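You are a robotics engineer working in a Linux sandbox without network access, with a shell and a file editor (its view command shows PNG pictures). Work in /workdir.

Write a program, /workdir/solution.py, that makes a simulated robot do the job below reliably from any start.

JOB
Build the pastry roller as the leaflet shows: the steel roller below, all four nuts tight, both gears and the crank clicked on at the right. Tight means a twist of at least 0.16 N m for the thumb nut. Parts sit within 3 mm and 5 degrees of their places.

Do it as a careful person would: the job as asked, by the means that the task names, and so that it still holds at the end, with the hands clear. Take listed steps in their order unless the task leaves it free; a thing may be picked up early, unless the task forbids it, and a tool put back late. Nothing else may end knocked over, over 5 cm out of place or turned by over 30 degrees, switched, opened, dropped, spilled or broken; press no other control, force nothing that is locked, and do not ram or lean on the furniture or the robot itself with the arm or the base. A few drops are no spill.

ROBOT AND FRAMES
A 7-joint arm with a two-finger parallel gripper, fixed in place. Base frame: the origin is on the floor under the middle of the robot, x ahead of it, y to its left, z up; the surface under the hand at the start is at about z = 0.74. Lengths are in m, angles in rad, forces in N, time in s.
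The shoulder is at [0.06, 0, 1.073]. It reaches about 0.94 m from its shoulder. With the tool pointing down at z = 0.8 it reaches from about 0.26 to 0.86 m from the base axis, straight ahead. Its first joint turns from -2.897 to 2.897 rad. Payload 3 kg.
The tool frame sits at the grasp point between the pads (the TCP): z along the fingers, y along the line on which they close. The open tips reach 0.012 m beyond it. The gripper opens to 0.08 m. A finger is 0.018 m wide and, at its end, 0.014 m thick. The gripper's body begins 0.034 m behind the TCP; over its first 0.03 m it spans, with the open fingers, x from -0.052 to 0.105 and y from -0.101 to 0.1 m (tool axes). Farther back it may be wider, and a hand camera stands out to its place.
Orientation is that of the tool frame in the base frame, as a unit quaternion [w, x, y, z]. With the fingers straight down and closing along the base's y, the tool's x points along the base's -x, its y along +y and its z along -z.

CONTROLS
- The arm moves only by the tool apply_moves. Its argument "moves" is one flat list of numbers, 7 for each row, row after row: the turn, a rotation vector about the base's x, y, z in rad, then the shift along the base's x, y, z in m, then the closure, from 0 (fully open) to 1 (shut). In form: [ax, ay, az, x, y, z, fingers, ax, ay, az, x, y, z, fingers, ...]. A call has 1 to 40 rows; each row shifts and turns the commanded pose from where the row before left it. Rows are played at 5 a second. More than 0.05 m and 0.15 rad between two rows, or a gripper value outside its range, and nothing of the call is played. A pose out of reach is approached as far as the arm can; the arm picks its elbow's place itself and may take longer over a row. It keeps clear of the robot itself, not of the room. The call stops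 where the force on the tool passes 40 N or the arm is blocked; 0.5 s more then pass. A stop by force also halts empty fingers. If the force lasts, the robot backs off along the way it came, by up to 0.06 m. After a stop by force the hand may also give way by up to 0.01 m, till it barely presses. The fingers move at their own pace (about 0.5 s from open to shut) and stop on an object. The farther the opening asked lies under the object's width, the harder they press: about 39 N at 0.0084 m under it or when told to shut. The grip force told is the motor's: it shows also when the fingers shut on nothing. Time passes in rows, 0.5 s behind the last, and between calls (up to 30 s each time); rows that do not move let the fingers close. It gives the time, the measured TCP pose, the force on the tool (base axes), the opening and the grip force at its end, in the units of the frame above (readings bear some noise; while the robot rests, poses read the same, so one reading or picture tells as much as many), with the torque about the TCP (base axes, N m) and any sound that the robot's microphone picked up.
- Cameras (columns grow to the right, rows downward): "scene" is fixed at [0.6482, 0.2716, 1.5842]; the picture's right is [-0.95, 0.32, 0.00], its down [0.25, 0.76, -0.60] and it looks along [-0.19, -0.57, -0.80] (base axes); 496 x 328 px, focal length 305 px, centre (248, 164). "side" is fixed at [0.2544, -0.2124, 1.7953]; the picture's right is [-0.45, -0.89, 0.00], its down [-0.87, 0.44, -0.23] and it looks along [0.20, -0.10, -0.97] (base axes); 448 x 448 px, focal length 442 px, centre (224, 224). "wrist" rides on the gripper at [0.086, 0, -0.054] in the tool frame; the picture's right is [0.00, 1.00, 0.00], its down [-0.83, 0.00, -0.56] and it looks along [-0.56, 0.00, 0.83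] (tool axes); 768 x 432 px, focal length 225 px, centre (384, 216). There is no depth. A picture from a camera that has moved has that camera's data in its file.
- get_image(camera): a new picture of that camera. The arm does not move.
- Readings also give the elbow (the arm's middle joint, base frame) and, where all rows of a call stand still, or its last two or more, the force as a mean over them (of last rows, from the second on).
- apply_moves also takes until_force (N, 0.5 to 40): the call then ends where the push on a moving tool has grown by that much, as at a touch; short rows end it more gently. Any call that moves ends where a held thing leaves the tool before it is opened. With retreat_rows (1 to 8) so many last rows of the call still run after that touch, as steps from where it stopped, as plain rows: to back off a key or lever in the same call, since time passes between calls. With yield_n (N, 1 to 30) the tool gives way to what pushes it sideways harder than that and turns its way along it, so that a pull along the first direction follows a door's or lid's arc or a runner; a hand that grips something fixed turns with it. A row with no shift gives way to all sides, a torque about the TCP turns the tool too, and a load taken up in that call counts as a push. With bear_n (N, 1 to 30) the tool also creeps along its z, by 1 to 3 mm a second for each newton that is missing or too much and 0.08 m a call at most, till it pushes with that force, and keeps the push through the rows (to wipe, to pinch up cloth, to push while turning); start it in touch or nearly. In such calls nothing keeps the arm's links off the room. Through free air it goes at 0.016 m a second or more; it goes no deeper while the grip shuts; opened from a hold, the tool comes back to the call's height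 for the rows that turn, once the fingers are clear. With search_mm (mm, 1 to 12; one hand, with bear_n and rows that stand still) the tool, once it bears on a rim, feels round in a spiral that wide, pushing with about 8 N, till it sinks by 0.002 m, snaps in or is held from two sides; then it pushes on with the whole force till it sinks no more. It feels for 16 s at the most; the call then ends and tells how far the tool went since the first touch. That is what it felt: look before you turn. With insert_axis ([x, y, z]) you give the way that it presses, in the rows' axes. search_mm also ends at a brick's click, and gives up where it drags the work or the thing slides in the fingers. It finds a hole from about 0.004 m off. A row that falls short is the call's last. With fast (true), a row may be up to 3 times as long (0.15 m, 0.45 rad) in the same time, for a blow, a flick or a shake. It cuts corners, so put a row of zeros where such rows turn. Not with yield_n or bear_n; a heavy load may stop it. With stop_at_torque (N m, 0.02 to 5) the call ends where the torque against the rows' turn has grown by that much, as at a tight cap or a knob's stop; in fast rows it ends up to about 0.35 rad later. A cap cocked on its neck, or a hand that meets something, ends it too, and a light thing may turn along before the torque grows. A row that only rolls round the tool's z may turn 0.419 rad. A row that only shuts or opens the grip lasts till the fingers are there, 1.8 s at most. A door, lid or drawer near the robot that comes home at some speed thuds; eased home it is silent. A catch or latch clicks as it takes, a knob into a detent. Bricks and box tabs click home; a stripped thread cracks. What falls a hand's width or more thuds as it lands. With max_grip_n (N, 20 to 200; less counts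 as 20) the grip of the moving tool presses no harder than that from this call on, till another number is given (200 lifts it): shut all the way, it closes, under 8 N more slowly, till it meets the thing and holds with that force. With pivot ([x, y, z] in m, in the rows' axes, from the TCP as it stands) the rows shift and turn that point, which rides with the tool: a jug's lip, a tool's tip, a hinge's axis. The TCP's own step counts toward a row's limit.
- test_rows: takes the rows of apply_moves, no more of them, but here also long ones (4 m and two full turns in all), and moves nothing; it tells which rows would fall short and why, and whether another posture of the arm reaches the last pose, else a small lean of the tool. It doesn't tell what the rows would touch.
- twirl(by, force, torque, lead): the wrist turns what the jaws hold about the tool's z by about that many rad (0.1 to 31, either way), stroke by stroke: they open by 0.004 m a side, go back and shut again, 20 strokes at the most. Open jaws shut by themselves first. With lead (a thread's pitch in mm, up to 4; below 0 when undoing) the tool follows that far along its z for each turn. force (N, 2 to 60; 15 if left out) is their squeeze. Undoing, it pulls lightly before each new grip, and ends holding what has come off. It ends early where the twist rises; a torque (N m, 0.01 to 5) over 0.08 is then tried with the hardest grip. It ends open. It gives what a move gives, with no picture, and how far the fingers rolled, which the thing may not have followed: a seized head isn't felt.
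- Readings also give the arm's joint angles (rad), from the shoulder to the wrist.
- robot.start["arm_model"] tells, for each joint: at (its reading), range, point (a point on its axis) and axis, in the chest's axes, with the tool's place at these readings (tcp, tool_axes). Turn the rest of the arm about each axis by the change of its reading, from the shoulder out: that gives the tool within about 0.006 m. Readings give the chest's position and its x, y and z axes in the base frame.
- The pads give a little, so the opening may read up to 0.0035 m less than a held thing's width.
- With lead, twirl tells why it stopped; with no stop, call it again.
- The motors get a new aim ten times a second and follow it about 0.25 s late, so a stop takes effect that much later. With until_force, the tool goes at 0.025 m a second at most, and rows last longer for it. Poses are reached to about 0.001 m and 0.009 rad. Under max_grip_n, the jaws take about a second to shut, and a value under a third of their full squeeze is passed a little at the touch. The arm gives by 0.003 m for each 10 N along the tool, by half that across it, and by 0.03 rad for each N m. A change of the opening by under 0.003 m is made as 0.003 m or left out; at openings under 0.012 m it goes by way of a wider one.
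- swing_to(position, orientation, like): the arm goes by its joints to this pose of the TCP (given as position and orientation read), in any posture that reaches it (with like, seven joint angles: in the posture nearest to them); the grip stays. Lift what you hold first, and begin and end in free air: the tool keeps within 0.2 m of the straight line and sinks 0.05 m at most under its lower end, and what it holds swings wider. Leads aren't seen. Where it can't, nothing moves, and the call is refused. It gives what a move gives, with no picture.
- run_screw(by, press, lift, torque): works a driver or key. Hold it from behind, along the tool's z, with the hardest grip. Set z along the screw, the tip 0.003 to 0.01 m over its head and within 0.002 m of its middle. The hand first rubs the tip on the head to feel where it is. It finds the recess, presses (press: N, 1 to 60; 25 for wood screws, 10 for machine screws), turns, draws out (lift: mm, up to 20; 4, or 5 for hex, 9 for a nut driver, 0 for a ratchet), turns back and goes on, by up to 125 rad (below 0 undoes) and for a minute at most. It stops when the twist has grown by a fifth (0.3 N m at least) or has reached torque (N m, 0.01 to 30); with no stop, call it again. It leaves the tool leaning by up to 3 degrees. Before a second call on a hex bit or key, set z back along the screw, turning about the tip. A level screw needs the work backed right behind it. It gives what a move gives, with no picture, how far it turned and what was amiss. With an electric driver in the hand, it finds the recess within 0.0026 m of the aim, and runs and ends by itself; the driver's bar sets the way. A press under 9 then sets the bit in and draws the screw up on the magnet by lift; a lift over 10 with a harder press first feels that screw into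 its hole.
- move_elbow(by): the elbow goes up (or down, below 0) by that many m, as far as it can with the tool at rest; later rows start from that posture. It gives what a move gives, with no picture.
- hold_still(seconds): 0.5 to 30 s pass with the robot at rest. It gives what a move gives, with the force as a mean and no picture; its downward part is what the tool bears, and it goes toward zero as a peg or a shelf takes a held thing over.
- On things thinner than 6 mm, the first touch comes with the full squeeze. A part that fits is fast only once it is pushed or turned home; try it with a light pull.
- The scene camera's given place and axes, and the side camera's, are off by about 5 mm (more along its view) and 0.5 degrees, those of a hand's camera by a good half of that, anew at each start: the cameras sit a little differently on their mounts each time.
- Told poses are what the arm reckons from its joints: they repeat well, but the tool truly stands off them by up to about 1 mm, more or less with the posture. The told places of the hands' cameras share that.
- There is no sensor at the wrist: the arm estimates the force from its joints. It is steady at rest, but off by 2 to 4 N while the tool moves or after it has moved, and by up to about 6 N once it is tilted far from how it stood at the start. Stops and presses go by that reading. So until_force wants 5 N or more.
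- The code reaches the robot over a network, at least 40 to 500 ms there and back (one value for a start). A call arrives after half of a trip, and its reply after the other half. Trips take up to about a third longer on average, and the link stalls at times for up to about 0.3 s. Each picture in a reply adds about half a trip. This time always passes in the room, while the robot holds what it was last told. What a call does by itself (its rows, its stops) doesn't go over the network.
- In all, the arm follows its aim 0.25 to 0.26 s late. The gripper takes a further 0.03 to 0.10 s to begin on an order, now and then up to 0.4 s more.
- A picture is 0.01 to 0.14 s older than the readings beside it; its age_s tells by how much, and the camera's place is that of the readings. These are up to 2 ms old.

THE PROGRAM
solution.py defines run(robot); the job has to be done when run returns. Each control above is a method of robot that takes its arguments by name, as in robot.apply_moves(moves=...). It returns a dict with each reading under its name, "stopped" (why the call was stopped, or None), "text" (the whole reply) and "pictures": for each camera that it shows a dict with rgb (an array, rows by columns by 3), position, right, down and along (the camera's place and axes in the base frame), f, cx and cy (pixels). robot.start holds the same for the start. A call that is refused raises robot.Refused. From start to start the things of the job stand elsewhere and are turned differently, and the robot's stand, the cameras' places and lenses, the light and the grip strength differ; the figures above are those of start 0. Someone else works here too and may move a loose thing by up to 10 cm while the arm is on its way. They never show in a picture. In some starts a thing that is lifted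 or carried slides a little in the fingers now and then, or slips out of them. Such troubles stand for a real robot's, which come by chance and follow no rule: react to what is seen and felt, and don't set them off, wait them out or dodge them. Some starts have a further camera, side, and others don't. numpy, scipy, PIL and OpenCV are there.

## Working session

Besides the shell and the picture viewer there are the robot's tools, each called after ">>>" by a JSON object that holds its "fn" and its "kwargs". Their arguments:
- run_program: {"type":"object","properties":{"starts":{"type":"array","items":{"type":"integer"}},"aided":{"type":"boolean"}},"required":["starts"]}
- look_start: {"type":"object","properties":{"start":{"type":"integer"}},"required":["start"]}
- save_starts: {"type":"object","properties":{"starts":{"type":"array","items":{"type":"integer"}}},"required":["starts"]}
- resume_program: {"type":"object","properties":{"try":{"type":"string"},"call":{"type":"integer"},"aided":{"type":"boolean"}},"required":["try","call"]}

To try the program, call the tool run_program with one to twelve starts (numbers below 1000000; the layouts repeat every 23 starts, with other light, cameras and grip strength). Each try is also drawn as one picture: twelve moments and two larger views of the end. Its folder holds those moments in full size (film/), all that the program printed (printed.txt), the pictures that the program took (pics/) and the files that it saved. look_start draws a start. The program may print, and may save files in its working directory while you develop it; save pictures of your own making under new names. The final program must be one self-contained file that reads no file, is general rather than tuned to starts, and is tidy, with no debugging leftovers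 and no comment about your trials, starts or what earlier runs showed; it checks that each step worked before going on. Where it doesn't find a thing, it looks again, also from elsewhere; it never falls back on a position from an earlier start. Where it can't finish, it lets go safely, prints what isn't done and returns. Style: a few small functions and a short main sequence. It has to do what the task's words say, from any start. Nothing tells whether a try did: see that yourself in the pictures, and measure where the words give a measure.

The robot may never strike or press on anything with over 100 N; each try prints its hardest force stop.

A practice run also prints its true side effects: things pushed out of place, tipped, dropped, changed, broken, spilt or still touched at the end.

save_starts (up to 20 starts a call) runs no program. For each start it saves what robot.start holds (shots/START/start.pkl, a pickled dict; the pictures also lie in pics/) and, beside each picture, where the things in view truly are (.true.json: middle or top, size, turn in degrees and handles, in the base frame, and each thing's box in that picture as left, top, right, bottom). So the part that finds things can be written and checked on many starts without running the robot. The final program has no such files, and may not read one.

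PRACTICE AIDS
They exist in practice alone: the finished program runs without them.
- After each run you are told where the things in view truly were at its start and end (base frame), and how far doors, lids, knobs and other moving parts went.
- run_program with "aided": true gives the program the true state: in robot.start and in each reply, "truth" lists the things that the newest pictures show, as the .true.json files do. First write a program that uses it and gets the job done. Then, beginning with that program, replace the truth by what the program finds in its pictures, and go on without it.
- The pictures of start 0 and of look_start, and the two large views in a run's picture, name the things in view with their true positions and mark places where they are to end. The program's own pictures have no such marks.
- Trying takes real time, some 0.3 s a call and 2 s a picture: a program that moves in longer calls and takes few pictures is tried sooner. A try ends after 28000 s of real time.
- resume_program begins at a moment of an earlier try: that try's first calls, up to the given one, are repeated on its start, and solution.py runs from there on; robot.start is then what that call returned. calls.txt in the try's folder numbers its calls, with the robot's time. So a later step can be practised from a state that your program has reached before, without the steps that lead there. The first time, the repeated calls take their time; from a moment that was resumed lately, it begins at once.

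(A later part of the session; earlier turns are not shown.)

```bash
cd /workdir && cat src/a_geometry.py src/b_parts.py
```

```text
"""Builds the pastry roller: finds each part by its edges, plans a grip, fits it, checks it."""
import collections
import contextlib
import functools
import itertools

import cv2
import numpy as np
from scipy.spatial.distance import cdist
from scipy.spatial.transform import Rotation

MM = 0.001
X, Y, Z = np.eye(3)


# ---------------------------------------------------------------- poses

def pose(rotation=np.eye(3), position=(0, 0, 0)):
    result = np.eye(4)
    result[:3, :3], result[:3, 3] = rotation, position
    return result


def shift(vector):
    return pose(position=vector)


def at(x=0, y=0, z=0):
    """A shift given in mm."""
    return shift(np.array([x, y, z]) * MM)


def turn(axis, degrees):
    return pose(Rotation.from_rotvec(np.radians(degrees) * np.asarray(axis, float)).as_matrix())


def inverse(frame):
    return pose(frame[:3, :3].T, -frame[:3, :3].T @ frame[:3, 3])


def carry(frame, points):
    return points @ frame[:3, :3].T + frame[:3, 3]


def unit(vectors):
    return vectors / np.maximum(np.linalg.norm(vectors, axis=-1, keepdims=True), 1e-12)


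def bearing(vector):
    return np.degrees(np.arctan2(vector[1], vector[0]))


def twist(start, end):
    """The turn and the shift, in the outer axes, that lead from one pose to another."""
    rotation = Rotation.from_matrix(end[:3, :3] @ start[:3, :3].T).as_rotvec()
    return np.r_[rotation, end[:3, 3] - start[:3, 3]]


def twisted(frame, step):
    return pose(Rotation.from_rotvec(step[:3]).as_matrix() @ frame[:3, :3], frame[:3, 3] + step[3:])


def apart(first, second):
    """Distance in metres and angle in degrees between two poses."""
    step = twist(first, second)
    return np.linalg.norm(step[3:]), np.degrees(np.linalg.norm(step[:3]))


# ---------------------------------------------------------------- shapes (sizes in mm)

def box(x, y, z):
    """A solid from three spans; a single number is a width about zero."""
    spans = np.array([(-s / 2, s / 2) if np.isscalar(s) else s for s in (x, y, z)]) * MM
    return spans.min(1), spans.max(1), -1


def rod(axis, span, diameter, at=(0, 0, 0)):
    spans = [span if i == axis else (at[i] - diameter / 2, at[i] + diameter / 2) for i in range(3)]
    return (*box(*spans)[:2], axis)


def line(start, end, spacing=4 * MM):
    count = int(np.clip(round(np.linalg.norm(end - start) / spacing), 2, 24))
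    points = start + np.outer((np.arange(count) + 0.5) / count, end - start)
    return np.c_[points, np.tile(unit(end - start), (count, 1))]


def ring(axis, centre, radius):
    count = 16 if radius < 7 * MM else 24 if radius < 15 * MM else 40
    angle = (np.arange(count)[:, None] + 0.5) * 2 * np.pi / count
    u, v = np.eye(3)[(axis + 1) % 3], np.eye(3)[(axis + 2) % 3]
    return np.c_[centre + radius * (np.cos(angle) * u + np.sin(angle) * v), np.cos(angle) * v - np.sin(angle) * u]


def hole(axis, centre, diameter):
    return ring(axis, np.array(centre) * MM, diameter / 2 * MM)


def solid_edges(low, high, axis):
    if axis >= 0:
        radius = (high - low)[axis - 1] / 2
        ends = [np.where(np.arange(3) == axis, end, (low + high) / 2) for end in (low, high)]
        return [ring(axis, end, radius) for end in ends]
    corners = [np.where(bits, high, low) for bits in itertools.product((0, 1), repeat=3)]
    return [line(corners[i], corners[i + d]) for d in (1, 2, 4) for i in range(8) if not i & d]


def solid_skin(low, high, axis):
    spacing = max(5 * MM, np.max(high - low) / 40)
    ticks = [np.linspace(a, b, int((b - a) / spacing) + 2 + (axis not in (-1, i))) for i, (a, b) in enumerate(zip(low, high))]
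    points = np.stack(np.meshgrid(*ticks), -1).reshape(-1, 3)
    points = points[((points == low) | (points == high)).any(1)]
    if axis >= 0:
        out = (points - (low + high) / 2) * (np.arange(3) != axis)
        points += unit(out) * np.abs(out).max(1, keepdims=True) - out
    return points


class Shape:
    """Boxes and rods along the axes of a part's own frame, with the edges that they show."""

    def __init__(self, solids, marks=(), plain=()):
        self.low, self.high, self.axis = (np.array(column) for column in zip(*solids, *plain))
        self.edges = np.vstack([edge for solid in solids for edge in solid_edges(*solid)] + list(marks))
        self.rods = [solid for solid in solids if solid[2] >= 0]
        self.solids, self.heart = [*solids, *plain], (self.low[0] + self.high[0]) / 2
        self.corners = np.vstack([np.where(bits, self.high, self.low) for bits in itertools.product((0, 1), repeat=3)])

    def skin(self):
        return np.vstack([solid_skin(*solid) for solid in self.solids])

    def spots(self):
        """Scattered points on the first solid."""
        points = solid_skin(*self.solids[0])
        return points[np.arange(150) * 7919 % len(points)]

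    def lying(self, rotation):
        """The pose in which the shape, turned so, touches the floor of its frame."""
        return shift(-carry(rotation, self.skin)[:, 2].min() * Z) @ rotation

    def gap(self, points, frame, reach=0.03):
        """The distance of the nearest point from the shape in a pose, up to a reach; below zero if it lies within."""
        local = frame[:3, :3].T @ points.T - (frame[:3, 3] @ frame[:3, :3])[:, None]
        near = (local > self.low.min(0)[:, None] - reach) & (local < self.high.max(0)[:, None] + reach)
        local, half = local.compress(near[0] & near[1] & near[2], axis=1), (self.high - self.low) / 2
        middle = local[:, None] - (self.low + half).T[..., None]
        beyond = np.abs(middle) - half.T[..., None]
        for i in np.flatnonzero(self.axis >= 0):
            axis = self.axis[i]
            beyond[axis - 1, i] = np.sqrt(middle[axis - 1, i] ** 2 + middle[axis - 2, i] ** 2) - half[i, axis - 1]
            beyond[axis - 2, i] = -1
        outside = np.maximum(beyond, 0)
        return min(np.sqrt(np.einsum('ijk,ijk->jk', outside, outside).min(initial=reach ** 2)), reach) or beyond.max(0).min()

    def hides(self, points, eye, grow=-0.2 * MM):
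        """Which of the points lie in or behind the shape, as seen from the eye."""
        ray = eye - points
        ray = np.where(np.abs(ray) < 1e-9, 1e-9, ray)[:, None]
        first = (self.low - grow - points[:, None]) / ray
        second = (self.high + grow - points[:, None]) / ray
        near = np.maximum(np.minimum(first, second).max(2), 0)
        far = np.minimum(np.maximum(first, second).min(2), 1)
        for i in np.flatnonzero(self.axis >= 0):
            across = np.arange(3) != self.axis[i]
            start, way = (points - (self.low[i] + self.high[i]) / 2)[:, across], ray[:, 0, across]
            radius = (self.high[i] - self.low[i])[across][0] / 2 + grow
            square = (way ** 2).sum(1)
            middle = -(start * way).sum(1) / square
            half = np.sqrt(np.maximum(middle ** 2 - ((start ** 2).sum(1) - radius ** 2) / square, 0))
            near[:, i], far[:, i] = np.maximum(near[:, i], middle - half), np.minimum(far[:, i], middle + half)
        return (far > near).any(1)

    def contours(self, eye):
        """Points and directions of all edges, with the outlines that the rods show to the eye."""
        edges = [self.edges]
        for low, high, axis in self.rods:
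            along, radius = np.eye(3)[axis], (high - low)[axis - 1] / 2
            centre, half = (low + high) / 2, along * (high - low) / 2
            sight = (eye - centre) * (1 - along)
            cosine = min(radius / max(np.linalg.norm(sight), 1e-9), 1)
            for sign in (1, -1):
                out = cosine * unit(sight) + sign * np.sqrt(1 - cosine ** 2) * np.cross(along, unit(sight))
                edges.append(line(centre + radius * out - half, centre + radius * out + half))
        return np.vstack(edges)

    def outline(self, eye):
        edges = self.contours(eye)
        return edges[~self.hides(edges[:, :3], eye)]


# ---------------------------------------------------------------- the parts (sizes in mm)

POSTS = [(x, y) for x in (-85, 85) for y in (-30, 30)]
POST_TOP = 173 * MM
UPRIGHT, HALF_TURN, UPSIDE_DOWN = np.eye(4), turn(Z, 180), turn(X, 180)
ALL_ROUND = range(-180, 180, 15)
Hold = collections.namedtuple('Hold', 'frame width cost')


def holds(centre, width, closing, approach, tilts=ALL_ROUND, cost=0.0):
    """Tool poses in a part's frame about one closing line, with the hand either way round."""
    ways = [(side * closing, turn(closing, tilt)[:3, :3] @ approach) for tilt in tilts for side in (1, -1)]
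    return [Hold(at(*centre) @ pose(np.array([np.cross(y, z), y, z]).T), width * MM, cost) for y, z in ways]


def pushes(face, tilts):
    """Tool poses in which the fingers, astride the shaft, touch a hub's outer face with the corners of their tips."""
    return [hold for tilt in tilts
            for hold in holds(carry(turn(Y, tilt), np.array([9, 0, 11.6])) + face * X, 5, Y, -Z, [tilt])]


def spins(axis):
    return [turn(axis, angle) for angle in ALL_ROUND if angle]


class Kind:
    """A sort of part, with its shape, its paint and its holds.

    Rests are its poses as it comes with the kit; lies are those on the bare table.
    Twins are the turns that leave it looking the same; fits are further turns in which it goes on its seat.
    A crisp part shows nearly all of its edges. From close by, a part may show only some of them truly.
    """

    def __init__(self, name, shape, paint, rests, lies=(), twins=(), fits=(), holds=(), pushes=(),
                 light=False, crisp=False, close=None):
        self.name, self.shape, self.close, self.paint = name, shape, close or shape, paint
        self.holds, self.pushes, self.light, self.crisp = holds, pushes, light, crisp
        self.twins, self.fits = np.array([UPRIGHT, *twins]), np.array([UPRIGHT, *fits])
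        self.rests, self.lies = rests, [shape.lying(rotation) for rotation in lies]
        self.postures = rests + [lie for lie in self.lies if not any(np.allclose(lie, rest, atol=MM) for rest in rests)]

    def alike(self, first, second):
        """Whether the part looks the same when turned as in either pose."""
        return np.abs((first @ self.twins - second)[:, :3, :3]).max((1, 2)).min() < 0.01

    def leans(self):
        """Poses in which the part may lean on something, spread evenly between its lies."""
        frames = list(self.lies)
        for pitch, roll in itertools.product(range(-90, 91, 10), range(0, 360, 10)):
            rotation = turn(X, pitch) @ turn(Y, roll)
            if ((rotation @ self.twins)[:, 2, :3] @ np.array(frames)[:, 2, :3].T).max() < 0.945:
                frames.append(self.shape.lying(rotation))
        return frames[len(self.lies):]

    def spares(self):
        """Holds across any solid that fits between the fingers, for when the part lies awkwardly."""
        found = []
        for low, high, axis in self.shape.solids[:2 if len(self.twins) < 9 else 1]:
            size, middle = (high - low) / MM, (high + low) / 2 / MM
            sides = (0, -1, 1, -0.5, 0.5)[:1 + 2 * (size.max() > 42) + 2 * (size.max() > 100)]
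            ends = [side * max(size.max() / 2 - 12, 0) * np.eye(3)[size.argmax()] for side in sides]
            rolls = (0, 45) if axis >= 0 and len(self.twins) < 9 else (0,)
            for closing, end, roll in itertools.product(np.flatnonzero(size < 56), ends, rolls):
                place = at(*(middle + end)) @ turn(np.eye(3)[axis], roll)
                found += [hold._replace(frame=place @ hold.frame @ at(z=-back)) for back in (3, 9)
                          for hold in holds((0, 0, 0), size[closing], np.eye(3)[closing], np.eye(3)[closing - 1],
                                            cost=6 + back / 6 + np.abs(end).max() / 30)]
        return found


def block(name, height, paint, grooves):
    top = height / 2
    marks = [hole(2, (0, y, z), 9.2) for y in (-30, 30) for z in (-top, top)]
    for side in grooves:
        marks += [line(np.array([-8, y, side * top]) * MM, np.array([8, y, side * top]) * MM, 1.6 * MM)
                  for y in (-6.3, 6.3)]
        arcs = np.vstack([hole(0, (x, 0, side * top), 12.6) for x in (-8, 8)])
        marks.append(arcs[np.abs(arcs[:, 2]) < top * MM])
    shape = Shape([box(16, 84, height)], marks)
    for side in grooves:
        points, along_y = shape.edges[:, :3] / MM, np.abs(shape.edges[:, 4]) > 0.999
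        shape.edges = shape.edges[~(along_y & (np.abs(points[:, 1]) < 6.3) & (side * points[:, 2] > top - 0.1))]
    grips = [hold for y in (0, 15, 33) for z in (top - 5, 5 - top) for hold in holds((0, y, z), 16, X, -Z, cost=y / 30)]
    grips = [hold._replace(cost=hold.cost * (1.5 + 0.5 * np.sign(hold.frame[1, 0]))) for hold in grips]
    grips += [hold for y in (15, 33) for x in (-8, 8) for hold in holds((x, y, 0), height, Z, -X, cost=1.5)]
    flips = [UPSIDE_DOWN, turn(Y, 180)] if len(grooves) == 2 else []
    lies = [UPRIGHT, turn(Y, 90), turn(X, 90)] + [UPSIDE_DOWN] * (not flips)
    return Kind(name, shape, paint, [at(z=top)], lies, twins=[HALF_TURN] + flips, holds=grips,
                pushes=holds((0, 0, top + 11.6), -10, X, -Z, [0]), light=True, crisp=True)


def roller(name, reach, paint):
    shape = Shape([rod(0, 120, 40), rod(0, (60, 76), 18), rod(0, (-76, -60), 18), rod(0, (76, 94), 12),
                   rod(0, (-96, -76), 12), rod(0, (94, reach), 10)])
    grips = [hold for x in (0, -15, 15) for hold in holds((x, 0, 0), 40, Y, -Z, range(-30, 31, 15), abs(x) / 15)]
    return Kind(name, shape, paint, [at(z=28)], [UPRIGHT], twins=spins(X), holds=grips)


def gear(name, paint):
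    shape = Shape([rod(0, 12, 42.5), rod(0, (6, 14), 22)], [hole(0, (x, 0, 0), 10.4) for x in (-6, 14)])
    close = Shape(shape.solids[1:], [hole(0, (x, 0, 0), 10.4) for x in (-6, 14)] * 3, shape.solids[:1])
    grips = holds((9.5, 0, 3), 41, Y, -Z, range(20, 76, 5)) + holds((12, 0, 5), 41, Y, -Z, range(35, 61, 5), 0.2)
    grips += holds((5, 0, 5), 41, Y, -Z, (10, 15, 20), 0.3) + holds((0, 0, 5), 41, Y, -Z, (-15, 0), 1)
    grips += holds((-3, 0, 6), 41, Y, -Z, range(-60, -29, 5), 1)
    return Kind(name, shape, paint, [at(z=28)], [UPRIGHT, turn(Y, -90), turn(Y, 90)], twins=spins(X), holds=grips,
                pushes=pushes(14, range(10, 61, 5)), close=close)


def feed_table():
    shape = Shape([box(116, 54, (32, 36)), box(40, 8, (-52, 32)), box((-58, -54.5), 54, (36, 52)),
                   box((54.5, 58), 54, (36, 52))])
    grips = holds((0, 0, 39), 54, Y, -Z, range(-45, 46, 15))
    grips += [hold for y in (-18, 0, 18) for z in (50, 53)
              for hold in holds((56.2, y, z), 3.5, X, -Z, range(-90, 91, 15), z / 30)]
    grips += [hold for z in (-30, 0) for hold in holds((0, 0, z), 40, X, Z, range(-120, 121, 15), 2)]
    tipped = turn(X, 74.7)
    return Kind('feed table', shape, 'mirror', [at(z=52), at(z=62), shape.lying(tipped)], [tipped, UPSIDE_DOWN],
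                [HALF_TURN], holds=grips, pushes=holds((0, 0, 47.6), -10, Y, -Z, [0]))


def cross_bar():
    shape = Shape([box(196, 20, 8)], [hole(2, (x, 0, z), 9.3) for x in (-85, 85) for z in (-4, 4)])
    grips = [hold for x in (0, -20, 20) for z in (5, 10)
             for hold in holds((x, 0, z), 20, Y, -Z, range(-45, 46, 15), abs(x) / 20 + z / 10)]
    return Kind('cross bar', shape, 'red', [at(z=16)], [UPRIGHT], twins=[HALF_TURN, UPSIDE_DOWN, turn(Y, 180)],
                holds=grips, pushes=holds((0, 0, 15.6), -10, Y, -Z, [0]), crisp=True)


def thumb_nut():
    shape = Shape([rod(2, (-3.5, 8.5), 27.6), rod(2, (-8.5, -3.5), 18)], [hole(2, (0, 0, z), 8.6) for z in (-8.5, 8.5)])
    grips = holds((0, 0, 5.5), 28, Y, -Z, (0,)) + holds((0, 0, 9), 28, Y, -Z, (10, 20, 30), 3)
    grips += holds((4, 0, 9), 28, Y, -Z, range(30, 61, 5), 3) + holds((4, 0, -8), 28, Y, Z, range(-55, -29, 5), 3)
    return Kind('thumb nut', shape, 'black', [at(z=8.5)], [UPRIGHT, turn(Y, 90), UPSIDE_DOWN], twins=spins(Z),
                holds=grips, crisp=True)


def crank():
    shape = Shape([rod(0, (21, 64), 22, (0, 0, -60)), rod(0, (0, 23), 22), box((15, 20), 13, (-66, -11))],
                  [hole(0, (0, 0, 0), 10)])
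    sides = [turn(X, 90), turn(X, -90)]
    grips = [hold._replace(frame=at(z=-60) @ turn(X, spin) @ hold.frame) for spin in range(0, 360, 45)
             for up in (4, 7) for hold in holds((39, 0, up), 22, Y, -Z, range(-45, 46, 15), up / 6)]
    grips += [hold for side in (1, -1) for x, z, width in ((11.5, 0, 23), (17.5, -30, 5))
              for hold in holds((x, 7 * side, z), width, X, -side * Y, range(-45, 46, 15), 3)]
    return Kind('crank', shape, 'wood', [shape.lying(side) for side in sides], sides, fits=spins(X), holds=grips,
                pushes=pushes(23, range(10, 61, 5)))


BASE = Kind('base', Shape(
    [box(216, (-72, 66), (0, 14)), box(52.6, (-63.3, -42.7), (14, 52.5))]
    + [box((x - 9.3, x + 9.3), 87, (14, 62)) for x in (-85, 85)]
    + [rod(2, (62, 172.5), 8, (x, y, 0)) for x, y in POSTS],
    solid_edges(*box(41, (-57.5, -48.5), (45, 52.5))) + [hole(2, (x, y, 173.4), 6.2) for x, y in POSTS]),
    'teal', [UPRIGHT])
LEAFLET = Kind('leaflet', Shape([box(420, (0, 2), (0, 300))]), 'cream', [at(z=4) @ turn(X, -30)])
HOLDER = Kind('holder', Shape([box(80, 70, (0, 9)), box(53, 21, (9, 34.5))], solid_edges(*box(41, 9, (25, 34.5)))),
              'wood', [UPRIGHT], [UPRIGHT], twins=[HALF_TURN])
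BOTTOM, DOUBLE = block('bottom bearing', 22, 'yellow', [1]), block('double bearing', 41.6, 'white', [1, -1])
COVER = block('bearing cover', 24, 'black', [-1])
STEEL, WOODEN = roller('steel roller', 137, 'steel'), roller('wooden roller', 113, 'brown')
YELLOW, BLUE = gear('yellow gear', 'yellow'), gear('blue gear', 'blue')
FEED, BAR, NUT, CRANK = feed_table(), cross_bar(), thumb_nut(), crank()

# The low wooden stands on which some parts come.
RACK, CRADLE, TRESTLE = (Kind('stand', Shape([box(x, y, (0, 6))]), 'wood', [UPRIGHT])
                         for x, y in ((144, 76), (54, 64), (130, 56)))
STANDS = {STEEL: RACK, WOODEN: RACK, YELLOW: CRADLE, BLUE: CRADLE, BAR: TRESTLE}

# A seat: the part's place on the base, the way in, how far before its place the part meets its guide,
# how far before its place it may be let go to slide the rest, how far short it may stop, and the push in N.
Seat = collections.namedtuple('Seat', 'kind frame way entry slide leeway push', defaults=(0, 2.5 * MM, 12))
PITCH, CLICKING = 1.25, (BLUE, YELLOW, CRANK)


def on_posts(kind, x, y, z):
    top, bottom = z * MM + kind.shape.high[:, 2].max(), z * MM + kind.shape.low[:, 2].min()
    return Seat(kind, at(x, y, z), -Z, POST_TOP - bottom, max(POST_TOP - top - 4 * MM, 0))


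SEATS = [*(on_posts(BOTTOM, x, 0, 73) for x in (-85, 85)),
         Seat(STEEL, at(z=84), -Z, 10 * MM, 0),
         Seat(FEED, at(0, -53, 66), -Z, 38.5 * MM, 22 * MM),
         *(on_posts(DOUBLE, x, 0, 104.7) for x in (-85, 85)),
         Seat(WOODEN, at(z=125.3), -Z, 10 * MM, 0),
         *(on_posts(COVER, x, 0, 137.3) for x in (-85, 85)),
         *(on_posts(BAR, 0, y, 153.5) for y in (30, -30)),
         *(on_posts(NUT, x, y, 166)._replace(leeway=11.5 * MM, push=10) for x, y in POSTS),
         Seat(YELLOW, at(100, 0, 84), -X, 43 * MM, 27 * MM),
         Seat(BLUE, at(100, 0, 125.3), -X, 19 * MM),
         Seat(CRANK, at(114, 0, 84), -X, 23 * MM)]
KIT = collections.Counter([seat.kind for seat in SEATS] + [HOLDER])


def with_part(assembly, seat):
    """The base as it looks with one more part in its place."""
    offset, part = seat.frame[:3, 3], seat.kind.shape
    shape = Shape(assembly.shape.solids + [(low + offset, high + offset, axis) for low, high, axis in part.solids])
    shape.edges = np.vstack([assembly.shape.edges, part.edges + np.r_[offset, 0, 0, 0]])
    return Kind(assembly.name, shape, assembly.paint, assembly.rests)
```

```bash
cd /workdir && cat src/c_vision.py src/c_vision2.py src/d_arm.py
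```

```text
# ---------------------------------------------------------------- seeing

MOUNT = at(86.2, 0, -55.5) @ turn(Y, -34.2) @ turn(Z, 90)
ON_TABLE = (0.2, 0.2, 20, 20, 20, 0.5)
ANYWHERE = (10, 10, 10, 10, 10, 10)
IN_HAND = (2, 8, 2, 6, 1, 5)
STEADY = (0.4, 0.7, 0.4, 0.7, 0.3, 0.5)
MOUNTING = (0.5, 0.5, 0.5, 4, 4, 4)

# A paint: the ranges of its hue in degrees, of its saturation, and of its brightness beside that of the table.
PAINTS = {'red': ((-20, 14), (0.3, 1), (0.3, 9)), 'brown': ((5, 33), (0.15, 0.85), (0.15, 1.1)),
          'wood': ((18, 44), (0.2, 0.85), (0.3, 9)), 'yellow': ((35, 62), (0.3, 1), (0.25, 9)),
          'teal': ((145, 195), (0.18, 1), (0.2, 9)), 'blue': ((200, 260), (0.15, 1), (0.15, 9)),
          'black': ((-30, 330), (0, 0.25), (0, 0.58)), 'white': ((-30, 330), (0, 0.2), (0.42, 9)),
          'steel': ((-30, 330), (0, 0.2), (0.35, 9)), 'cream': ((-30, 330), (0, 0.25), (0.6, 9)),
          'mirror': ((-30, 330), (0, 0.45), (0.2, 9))}


class Thing:
    """One part, where it is believed to be, the seat that it fills, and whether it is fast there."""

    def __init__(self, kind, frame):
        self.kind, self.frame, self.seat, self.fast = kind, frame, None, False

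    @property
    def skin(self):
        return carry(self.frame, self.kind.shape.skin)

    def gap(self, points):
        return self.kind.shape.gap(points, self.frame)

    @property
    def heart(self):
        return carry(self.frame, self.kind.shape.heart)

    def hides(self, points, eye, grow=-0.2 * MM):
        local = inverse(self.frame)
        return self.kind.shape.hides(carry(local, points), carry(local, eye), grow)


def fingers(width):
    half = width / 2 / MM
    return [box(x, (side * (half + inner), side * (half + outer)), z) for side in (1, -1)
            for x, inner, outer, z in ((18, 0, 14, (-8, 11.6)), (20, 2, 21, (-20, -8)), (22, 3, 28, (-35, -20)))]


class View:
    """A picture of the hand's camera. The lens is the camera's true pose in the frame of the told one."""

    def __init__(self, picture, width, lens):
        axes = np.array([picture['right'], picture['down'], picture['along']]).T
        self.told = pose(Rotation.from_matrix(axes).as_matrix(), picture['position'])
        self.tool, self.camera = self.told @ inverse(MOUNT), self.told @ lens
        self.focal, self.centre = picture['f'], np.array([picture['cx'], picture['cy']]) - 0.5
        self.image = cv2.GaussianBlur(np.asarray(picture['rgb'], np.float32), (0, 0), 0.6)
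        self.size, self.ignored = np.array(self.image.shape[1::-1]), np.zeros(self.image.shape[:2], np.uint8)
        self.hand = None if width is None else Shape([box(42, 206, (-100, -35)), *fingers(width)])

    def edge_distance(self):
        """For each of eight directions, how far each pixel lies from an edge that runs about that way."""
        right, down = (cv2.Sobel(self.image, cv2.CV_32F, *order) for order in ((1, 0), (0, 1)))
        doubled = np.arctan2((2 * right * down).sum(2), (right ** 2 - down ** 2).sum(2))
        edges = cv2.Canny(self.image.astype(np.uint8), 20, 40, L2gradient=True) > 0
        masks = [edges & (np.cos(doubled - way * np.pi / 4) > 0.75) for way in range(8)]
        return np.float16([np.minimum(cv2.distanceTransform(np.uint8(~mask), cv2.DIST_L2, 3), 999) for mask in masks])

    def colours(self):
        """Hue, saturation and brightness, with the grey of the table taken as white."""
        samples = self.image[::4, ::4].reshape(-1, 3)
        greys = samples[(samples.min(1) > 0.85 * samples.max(1)) & (samples.min(1) > 90)]
        grey = np.percentile(greys, 60, axis=0) if len(greys) else 160
        colours = cv2.cvtColor(np.float32((self.image + 1) / grey), cv2.COLOR_RGB2HSV)
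        colours[..., 0] = (colours[..., 0] + 30) % 360 - 30
        return np.float16(colours)

    def ignore(self, thing):
        """From now on leaves out the piece of the picture that a thing fills."""
        points = thing.skin[carry(inverse(self.camera), thing.skin)[:, 2] > 0.02]
        if len(points) and not self.ignored.any():
            cv2.fillConvexPoly(self.ignored, cv2.convexHull(np.int32(self.project(points))), 1)
            self.edge_distance[:, self.ignored > 0] = 999

    def painted(self, points, paint):
        """Which of the points show in a paint's colour."""
        (low, high), (columns, rows) = np.transpose(PAINTS[paint]), self.pixels(points)
        return ((self.colours[rows, columns] >= low) & (self.colours[rows, columns] <= high)).all(-1)

    def project(self, points):
        local = carry(inverse(self.camera), points)
        return local[..., :2] / np.maximum(local[..., 2:], 1e-3) * self.focal + self.centre

    def pixels(self, points):
        return np.moveaxis(np.clip(self.project(points) + 0.5, 0, self.size - 1).astype(int), -1, 0)

    def sees(self, points, others=()):
        """Which points lie in the picture, with neither the hand nor other things before them."""
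        pixels = self.project(points)
        seen = ((pixels > 4) & (pixels < self.size - 5)).all(1)
        seen[seen] = self.ignored[tuple(pixels[seen].astype(int).T[::-1])] == 0
        if self.hand:
            seen[seen] = ~self.hand.hides(carry(inverse(self.tool), points[seen]), MOUNT[:3, 3], 2.5 * MM)
        for other in others:
            seen[seen] = ~other.hides(points[seen], self.camera[:3, 3])
        return seen

    def outline(self, thing, others=()):
        """The thing's visible edges, as points and directions in its own frame."""
        eye = carry(inverse(thing.frame), self.camera[:3, 3])
        edges = (thing.kind.close if np.linalg.norm(eye) < 0.115 else thing.kind.shape).outline(eye)
        return edges[self.sees(carry(thing.frame, edges[:, :3]), others)]

    def normals(self, frame, edges):
        pixels = self.project(carry(frame, edges[:, :3]))
        along = unit(self.project(carry(frame, edges[:, :3] + 1e-4 * edges[:, 3:])) - pixels)
        return pixels, along[:, ::-1] * (1, -1)

    def offsets(self, pixels, normals, reach):
        """How far along each normal the picture has an edge, and how far that edge can be trusted."""
        steps = np.arange(-reach - 1, reach + 1.01, 0.5)
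        grid, along = pixels[:, None] + steps[:, None] * normals[:, None], normals[:, None, ::-1] * (1, -1)
        profile = sum(cv2.remap(self.image, (grid + side * along).astype(np.float32), None, cv2.INTER_CUBIC)
                      for side in (-1, 0, 1)) / 3
        slope = np.linalg.norm(profile[:, 2:] - profile[:, :-2], axis=2)
        peak = (slope[:, 1:-1] >= slope[:, :-2]) & (slope[:, 1:-1] > slope[:, 2:])
        merit = peak * np.sqrt(slope[:, 1:-1]) * np.exp(-(steps[2:-2] / reach) ** 2)
        best = merit.argmax(1)
        before, here, after = (slope[np.arange(len(best)), best + i] for i in range(3))
        offsets = steps[best + 2] + 0.25 * (before - after) / np.minimum(before - 2 * here + after, -1e-6)
        return np.clip(offsets, -reach, reach), np.clip((here - 3) / 10, 0, 1) * (merit.max(1) > 0)

    def equations(self, frame, edges, reach):
        """How the edges move in the picture with a twist of the thing and of the lens, and how far they should."""
        pixels, normals = self.normals(frame, edges)
        points = carry(frame, edges[:, :3])
        local = carry(inverse(self.camera), points)
        slope = np.c_[normals, -(normals * local[:, :2]).sum(1) / local[:, 2]] * self.focal / local[:, 2:]
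        outer = slope @ self.camera[:3, :3].T
        return np.c_[np.cross(points - frame[:3, 3], outer), outer, -np.cross(local, slope), -slope,
                     np.transpose(self.offsets(pixels, normals, reach))]


def fit(thing, views, slack, others=(), reaches=(8, 6, 4, 3, 2, 1.5, 1.5), axes=np.eye(3), lens_slack=(0,) * 6):
    """Moves the thing, and the lens if it has slack, till its edges lie on those in the pictures.

    A slack holds the likely errors: three turns in degrees and three shifts in mm, along the given axes.
    Tells the share of the edges that were matched.
    """
    units = np.tile(np.repeat([np.radians(1), MM], 3), 2) * np.r_[slack, lens_slack]
    basis = np.eye(12)
    basis[:3, :3] = basis[3:6, 3:6] = axes
    basis, total, share = basis * units, np.zeros(12), 0.0
    for count, reach in enumerate(reaches):
        if count % 3 == 0:
            outlines = [(view, view.outline(thing, others)) for view in views]
        rows = [view.equations(thing.frame, edges, reach) for view, edges in outlines if len(edges)]
        if sum(map(len, rows)) < 12:
            return 0.0
        rows, step = np.vstack(rows), np.zeros(12)
        slopes, offsets, trust = rows[:, :12] @ basis, rows[:, 12], rows[:, 13]
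        for _ in range(5):
            weights = trust / (1 + ((offsets - slopes @ step) / (0.25 * reach)) ** 2) / reach
            step = np.linalg.solve((slopes.T * weights) @ slopes + np.eye(12), (slopes.T * weights) @ offsets - total)
        total, change = total + step, basis @ step
        thing.frame, share = twisted(thing.frame, change[:6]), np.mean(trust * (np.abs(offsets - slopes @ step) < 0.8))
        for view in views:
            view.camera = view.camera @ twisted(np.eye(4), change[6:])
    return share


# ---------------------------------------------------------------- finding things

DOUBTFUL, FAIR, SURE = 0.33, 0.48, 0.62


@functools.lru_cache(4000)
def rough_outline(shape, eye):
    edges = shape.outline(np.array(eye))
    return edges[::len(edges) // 60 + 1]


def disc(radius, spacing):
    ticks = np.arange(-(radius // spacing), radius // spacing + 1) * spacing
    spots = np.stack(np.meshgrid(ticks, ticks, [0]), -1).reshape(-1, 3)
    return spots[np.linalg.norm(spots, axis=1) <= radius]


def likeness(view, shape, frame, shifts, blur):
    """For each shift of a pose, how near the shape's edges come to edges of the picture that run the same way."""
    eye = carry(inverse(frame), view.camera[:3, 3])
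    edges = rough_outline(shape, tuple(np.round(eye / 0.06) * 0.06 + MM))
    normals = view.normals(frame, edges)[1]
    ways = np.round(np.arctan2(normals[:, 1], normals[:, 0]) * 8 / np.pi).astype(int) % 8
    columns, rows = view.pixels(carry(frame, edges[:, :3]) + shifts[:, None])
    reach = max(1.5 * blur * view.focal / np.linalg.norm(eye), 2)
    return np.maximum(1 - view.edge_distance[ways, rows, columns] / reach, 0).sum(1) / max(len(edges), 1)


def scan(view, shape, frame, spots, headings, blur):
    """The best poses from turning a shape about its heart and putting that over the spots, as (likeness, pose)."""
    middle, found = spots.mean(0), []
    centred = shift(-carry(frame, shape.heart) * (1, 1, 0)) @ frame
    for heading in headings:
        turned = shift(middle) @ turn(Z, heading) @ centred
        scores = likeness(view, shape, turned, spots - middle, blur)
        found += [(scores[i], shift(spots[i] - middle) @ turned) for i in np.argsort(-scores)[:3]]
    return found


def guesses(view, kind, rest, middle, radius, others):
    """Poses near a place, at its height, in which a resting part would look much like what the picture shows."""
    shape, rest = kind.shape, shift(middle * Z) @ rest
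    blur = max(3 * MM, 0.07 * np.linalg.norm(shape.corners - shape.heart, axis=1).max())
    hearts = middle * (1, 1, 0) + disc(radius, 1.3 * blur) + carry(rest, shape.heart) * Z
    hearts = hearts[view.painted(hearts[:, None] + blur * np.array([X, -X, Y, -Y]), kind.paint).any(1)]
    spots = hearts[view.sees(hearts, others)] * (1, 1, 0)
    period = min([angle for angle in (15, 180) if kind.alike(turn(Z, angle) @ rest, rest)] + [360])
    cells = np.round(spots / 0.12) @ (1, 1000, 0)
    rough = [guess for cell in np.unique(cells)
             for guess in scan(view, shape, rest, spots[cells == cell], range(0, period, 10), blur)]
    fine = []
    for _, frame in strongest(rough, shape, 4, 2 * blur):
        spots = carry(frame, shape.heart) * (1, 1, 0) + disc(1.5 * blur, 0.3 * blur)
        for way in range(0, period, 180):
            fine.append(max(scan(view, shape, frame, spots, way + np.arange(-6, 7, 2), 0.4 * blur), key=score))
    return fine


def score(entry):
    return entry[0]


def strongest(scored, shape, count, spacing):
    """The best of the scored poses, no two of them nearly the same."""
    kept, corners = [], []
    for entry in sorted(scored, key=score, reverse=True):
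        here = carry(entry[1], np.array([shape.heart, shape.corners[0]]))
        if len(kept) < count and all(np.abs(here - there).max() > spacing for there in corners):
            kept.append(entry)
            corners.append(here)
    return kept


def paint_share(thing, views, others):
    """How much of what shows of the thing's main solid has its paint."""
    points = carry(thing.frame, thing.kind.shape.spots)
    inward = 0.1 * thing.heart + 0.9 * points
    marks = [view.painted(inward[view.sees(points, [thing, *others])], thing.kind.paint) for view in views]
    return np.concatenate(marks + [[0]]).mean()


def best_views(views, thing, others, count):
    """The views that see a thing from nearest by and most from above."""
    corners = carry(thing.frame, thing.kind.shape.corners[::len(thing.kind.shape.solids)])
    seeing = [view for view in views if view.sees(0.7 * corners + 0.3 * thing.heart, others).sum() > 2]
    sights = [view.camera[:3, 3] - thing.heart for view in seeing]
    return [seeing[i] for i in np.argsort([sight @ sight / max(sight[2], MM) for sight in sights])[:count]]


def settle(thing, views, others, slack=ON_TABLE):
    """Fits a thing to the pictures that show it best; tells how well its edges and its paint agree with them."""
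    views = best_views(views, thing, others, 3)
    share = fit(thing, views, slack, others, (10, 8, 6) * (slack is ANYWHERE) + (5, 4, 3, 2, 1.5, 1.5))
    return share * min(1, 1.5 * paint_share(thing, views, others))


def evidence(thing, views, others):
    """By how much the thing's edges that the pictures show outweigh those that they lack."""
    outlines = [(view, view.outline(thing, others)) for view in views]
    matches = [view.offsets(*view.normals(thing.frame, edges), 2) for view, edges in outlines if len(edges)]
    return sum((trust * (np.abs(offsets) < 1.2) - 0.4).sum() for offsets, trust in matches)


def turn_about(thing, views, others, margin=6):
    """Turns a thing end for end where the pictures clearly show it so; tells whether it did."""
    heart = shift(thing.kind.shape.heart)
    turned = [Thing(thing.kind, thing.frame @ heart @ turn(axis, 180) @ inverse(heart))
              for axis in (X, Y, Z) if not thing.kind.alike(UPRIGHT, turn(axis, 180))]
    weight, best = max(((evidence(other, views, others), other) for other in turned), key=score, default=(0, None))
    clearly = weight > max(evidence(thing, views, others), 0) + margin * len(views)
    if clearly:
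        thing.frame = best.frame
    return clearly


def rate(thing, views, others, slack=ON_TABLE):
    """Fits a thing that may or may not be there; gives the merit of the belief, which is low if little of it shows."""
    merit, handicap = settle(thing, views, others, slack), 0.04 * (slack is ANYWHERE) + 0.15 * thing.kind.crisp
    if merit < DOUBTFUL or not thing.kind.holds:
        return merit - handicap
    views = best_views(views, thing, others, 3)
    if turn_about(thing, views, others, 0.5):
        merit = settle(thing, views, others, slack)
    shown = evidence(thing, views, others) / len(thing.kind.shape.outline(thing.frame[2, :3]))
    return min(merit - handicap, 0.3 + 0.45 * shown)


def candidates(kind, rests, places, views, others, askew=False):
    """Things of a kind that the views may show at the places (view, middle, radius), as (merit, thing), best first.

    The leaflet is left out of the pictures, since its drawings would pass for parts.
    """
    for view, other in itertools.product(views, others):
        if other.kind is LEAFLET:
            view.ignore(other)
    scored = [guess for view, middle, radius in places for rest in rests
              for guess in guesses(view, kind, rest, middle, radius, others)]
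    trials = [(Thing(kind, frame), slack) for _, frame in strongest(scored, kind.shape, 10 + 2 * len(rests), 3 * MM)
              for slack in [ON_TABLE] + [ANYWHERE] * askew]
    return sorted([(rate(thing, views, others, slack), thing) for thing, slack in trials], key=score, reverse=True)


def refit(thing, view, slack, others, nudges, axes=np.eye(3)):
    """Fits a thing to one picture, from nudged poses too unless it matches well at once; tells how well."""
    best, start = 0.0, thing.frame
    for nudge in [np.zeros(6), *nudges]:
        trial = Thing(thing.kind, twisted(start, np.r_[axes @ np.radians(nudge[:3]), axes @ nudge[3:] * MM]))
        share = fit(trial, [view], slack, others, (12, 8, 6, 4, 3, 2, 1.5, 1.5), axes)
        if share > best + 0.04:
            best, thing.frame = share, trial.frame
        if best > 0.75:
            break
    return best


def either_way(*steps):
    return [sign * np.array(step) for step in steps for sign in (1, -1)]


# ---------------------------------------------------------------- the arm

OPEN = 0.08
STRIDES = (0.9, 0.9, 0.9, 0.9, 0.5, 0.6, 1.4)


class Trouble(Exception):
    """A step did not go as planned."""


class Hopeless(Trouble):
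    """A step cannot be done by trying it again."""


class Blocked(Trouble):
    """The arm cannot make a move, though nothing is in its way."""


class Kinematics:
    """Where the joints put the tool and the links, and which joint angles reach a pose."""

    def __init__(self, start):
        model = start['arm_model']
        chest = pose(np.array(start['chest axes']).T, start['chest position'])
        self.zero, self.limits = np.array(model['at']), np.array(model['range'])
        self.points = carry(chest, np.array(model['point']))
        self.axes = unit(np.array(model['axis']) @ chest[:3, :3].T)
        self.tool = chest @ pose(Rotation.from_matrix(np.array(model['tool_axes']).T).as_matrix(), model['tcp'])
        self.shoulder = self.points[1]

    def forward(self, joints):
        """The tool's pose, and a point on each joint's axis with the axis."""
        spins = Rotation.from_rotvec(self.axes * (joints - self.zero)[:, None]).as_matrix()
        moved, points, axes = np.eye(4), [], []
        for spin, point, axis in zip(spins, self.points, self.axes):
            points.append(carry(moved, point))
            axes.append(moved[:3, :3] @ axis)
            moved = moved @ pose(spin, point - spin @ point)
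        return moved @ self.tool, np.array(points), np.array(axes)

    def solve(self, goal, joints, elbow=None):
        """Joint angles near the given ones that reach the goal clear of their limits, or None."""
        low, high = self.limits[:, 0] + 0.12, self.limits[:, 1] - 0.12
        low[3] = 0.62
        for count in range(40):
            tool, points, axes = self.forward(joints)
            error = twist(tool, goal)
            if (count > 2 or elbow is None) and np.abs(error).max() < 5e-4:
                return joints
            jacobian = np.c_[axes, np.cross(axes, tool[:3, 3] - points)].T
            solver = jacobian.T @ np.linalg.inv(jacobian @ jacobian.T + 1e-4 * np.eye(6))
            ease = (0.5 * (elbow - joints[2]) if count < 8 and elbow is not None else 0) * np.eye(7)[2]
            step = solver @ (error - jacobian @ ease) + ease
            joints = np.clip(joints + step * min(1, 0.6 / np.abs(step).max()), low, high)
        return None

    def within_reach(self, goals):
        """A quick test of poses by the distance of the wrist from the shoulder."""
        offset = goals[..., :3, 3] - 0.207 * goals[..., :3, 2] - self.shoulder
        along = (offset * goals[..., :3, 2]).sum(-1)
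        return np.hypot(np.sqrt(np.abs((offset ** 2).sum(-1) - along ** 2)) - 0.088, along) < 0.717

    def posture(self, goal, elbow=0):
        """The joint angles for a pose with the elbow up, and swung aside by an angle, or None."""
        offset = goal[:3, 3] - 0.2 * goal[:3, 2] - self.shoulder
        if not self.within_reach(goal):
            return None
        joints = np.array([np.arctan2(offset[1], offset[0]) - 0.8 * elbow, 0.4, elbow, 1.8, 0, 1.0, 0])
        rolls = np.linspace(*self.limits[6], 9)[1:-1]
        seeds = sorted((np.r_[joints[:6], roll] for roll in rolls), key=lambda q: apart(self.forward(q)[0], goal)[1])
        return self.solve(goal, seeds[0], elbow)


class Arm:
    """Moves the tool through poses, and keeps the newest readings."""

    def __init__(self, robot):
        self.robot, self.model, self.opening, self.snaps = robot, Kinematics(robot.start), OPEN, 0
        self.read(robot.start)
        self.aim = self.tool

    def read(self, reply):
        self.reply, self.width = reply, reply['width']
        self.tool = pose(Rotation.from_quat(np.roll(reply['orientation'], -1)).as_matrix(), reply['position'])
        self.joints = np.array(reply['joint angles'])
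        self.snaps += any(word in str(reply.get('heard')) for word in ('snap', 'click'))
        return reply['stopped'] or ('the arm touched something' if 'leant on' in reply['text'] else None)

    def call(self, control, **arguments):
        try:
            return self.read(getattr(self.robot, control)(**arguments))
        except self.robot.Refused as refusal:
            raise Blocked(f'{control} was refused: {refusal}') from refusal

    def act(self, control, **arguments):
        """Runs a control after which the commanded pose is the one reached; tells why it stopped, or None."""
        stopped = self.call(control, **arguments)
        self.aim = self.tool
        return stopped

    def move(self, *goals, pace=0.04, rest=0, **options):
        """Goes straight from goal to goal; tells why it was stopped, or None."""
        rows, closure = [], 1 - self.opening / OPEN
        for goal in goals:
            step = twist(self.aim, goal)
            count = int(max(np.linalg.norm(step[:3]) / 0.14, np.linalg.norm(step[3:]) / pace)) + 1
            rows += [[*(step / count), closure]] * count
            self.aim = goal
        rows += [[0] * 6 + [closure]] * rest
        for first in range(0, len(rows), 40):
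            stopped = self.call('apply_moves', moves=np.ravel(rows[first:first + 40]).tolist(), **options)
            if stopped or 'bear_n' in options:
                self.aim = self.tool
                return stopped
        if apart(self.aim, self.tool)[0] > 12 * MM:
            self.aim = self.tool
            return 'fell short'
        return None

    def swing(self, end):
        """Goes to other joint angles in strides short enough to keep the way straight; tells why it was stopped."""
        for joints in np.linspace(self.joints, end, int(np.abs((end - self.joints) / STRIDES).max()) + 2)[1:]:
            goal = self.model.forward(joints)[0]
            try:
                stopped = self.act('swing_to', position=goal[:3, 3].tolist(), like=joints.tolist(),
                                   orientation=np.roll(Rotation.from_matrix(goal[:3, :3]).as_quat(), 1).tolist())
            except Blocked:
                stopped = self.move(*(self.model.forward(step)[0] for step in np.linspace(self.joints, joints, 12)[1:]))
            if stopped:
                return stopped
        return None

    def steer(self, goal, **options):
        """Goes to a pose near by, allowing for how far the tool stood off its aim."""
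        lag = self.aim[:3, 3] - self.tool[:3, 3]
        return self.move(shift(lag * (np.linalg.norm(lag) < 3.5 * MM)) @ goal, **options)

    def jaws(self, *openings):
        """Takes the fingers through the openings, one to a row."""
        openings = np.clip([*openings, openings[-1]], 0, OPEN)
        self.opening = openings[-1]
        if self.call('apply_moves', moves=np.c_[np.zeros((len(openings), 6)), 1 - openings / OPEN].ravel().tolist()):
            self.aim = self.tool
```

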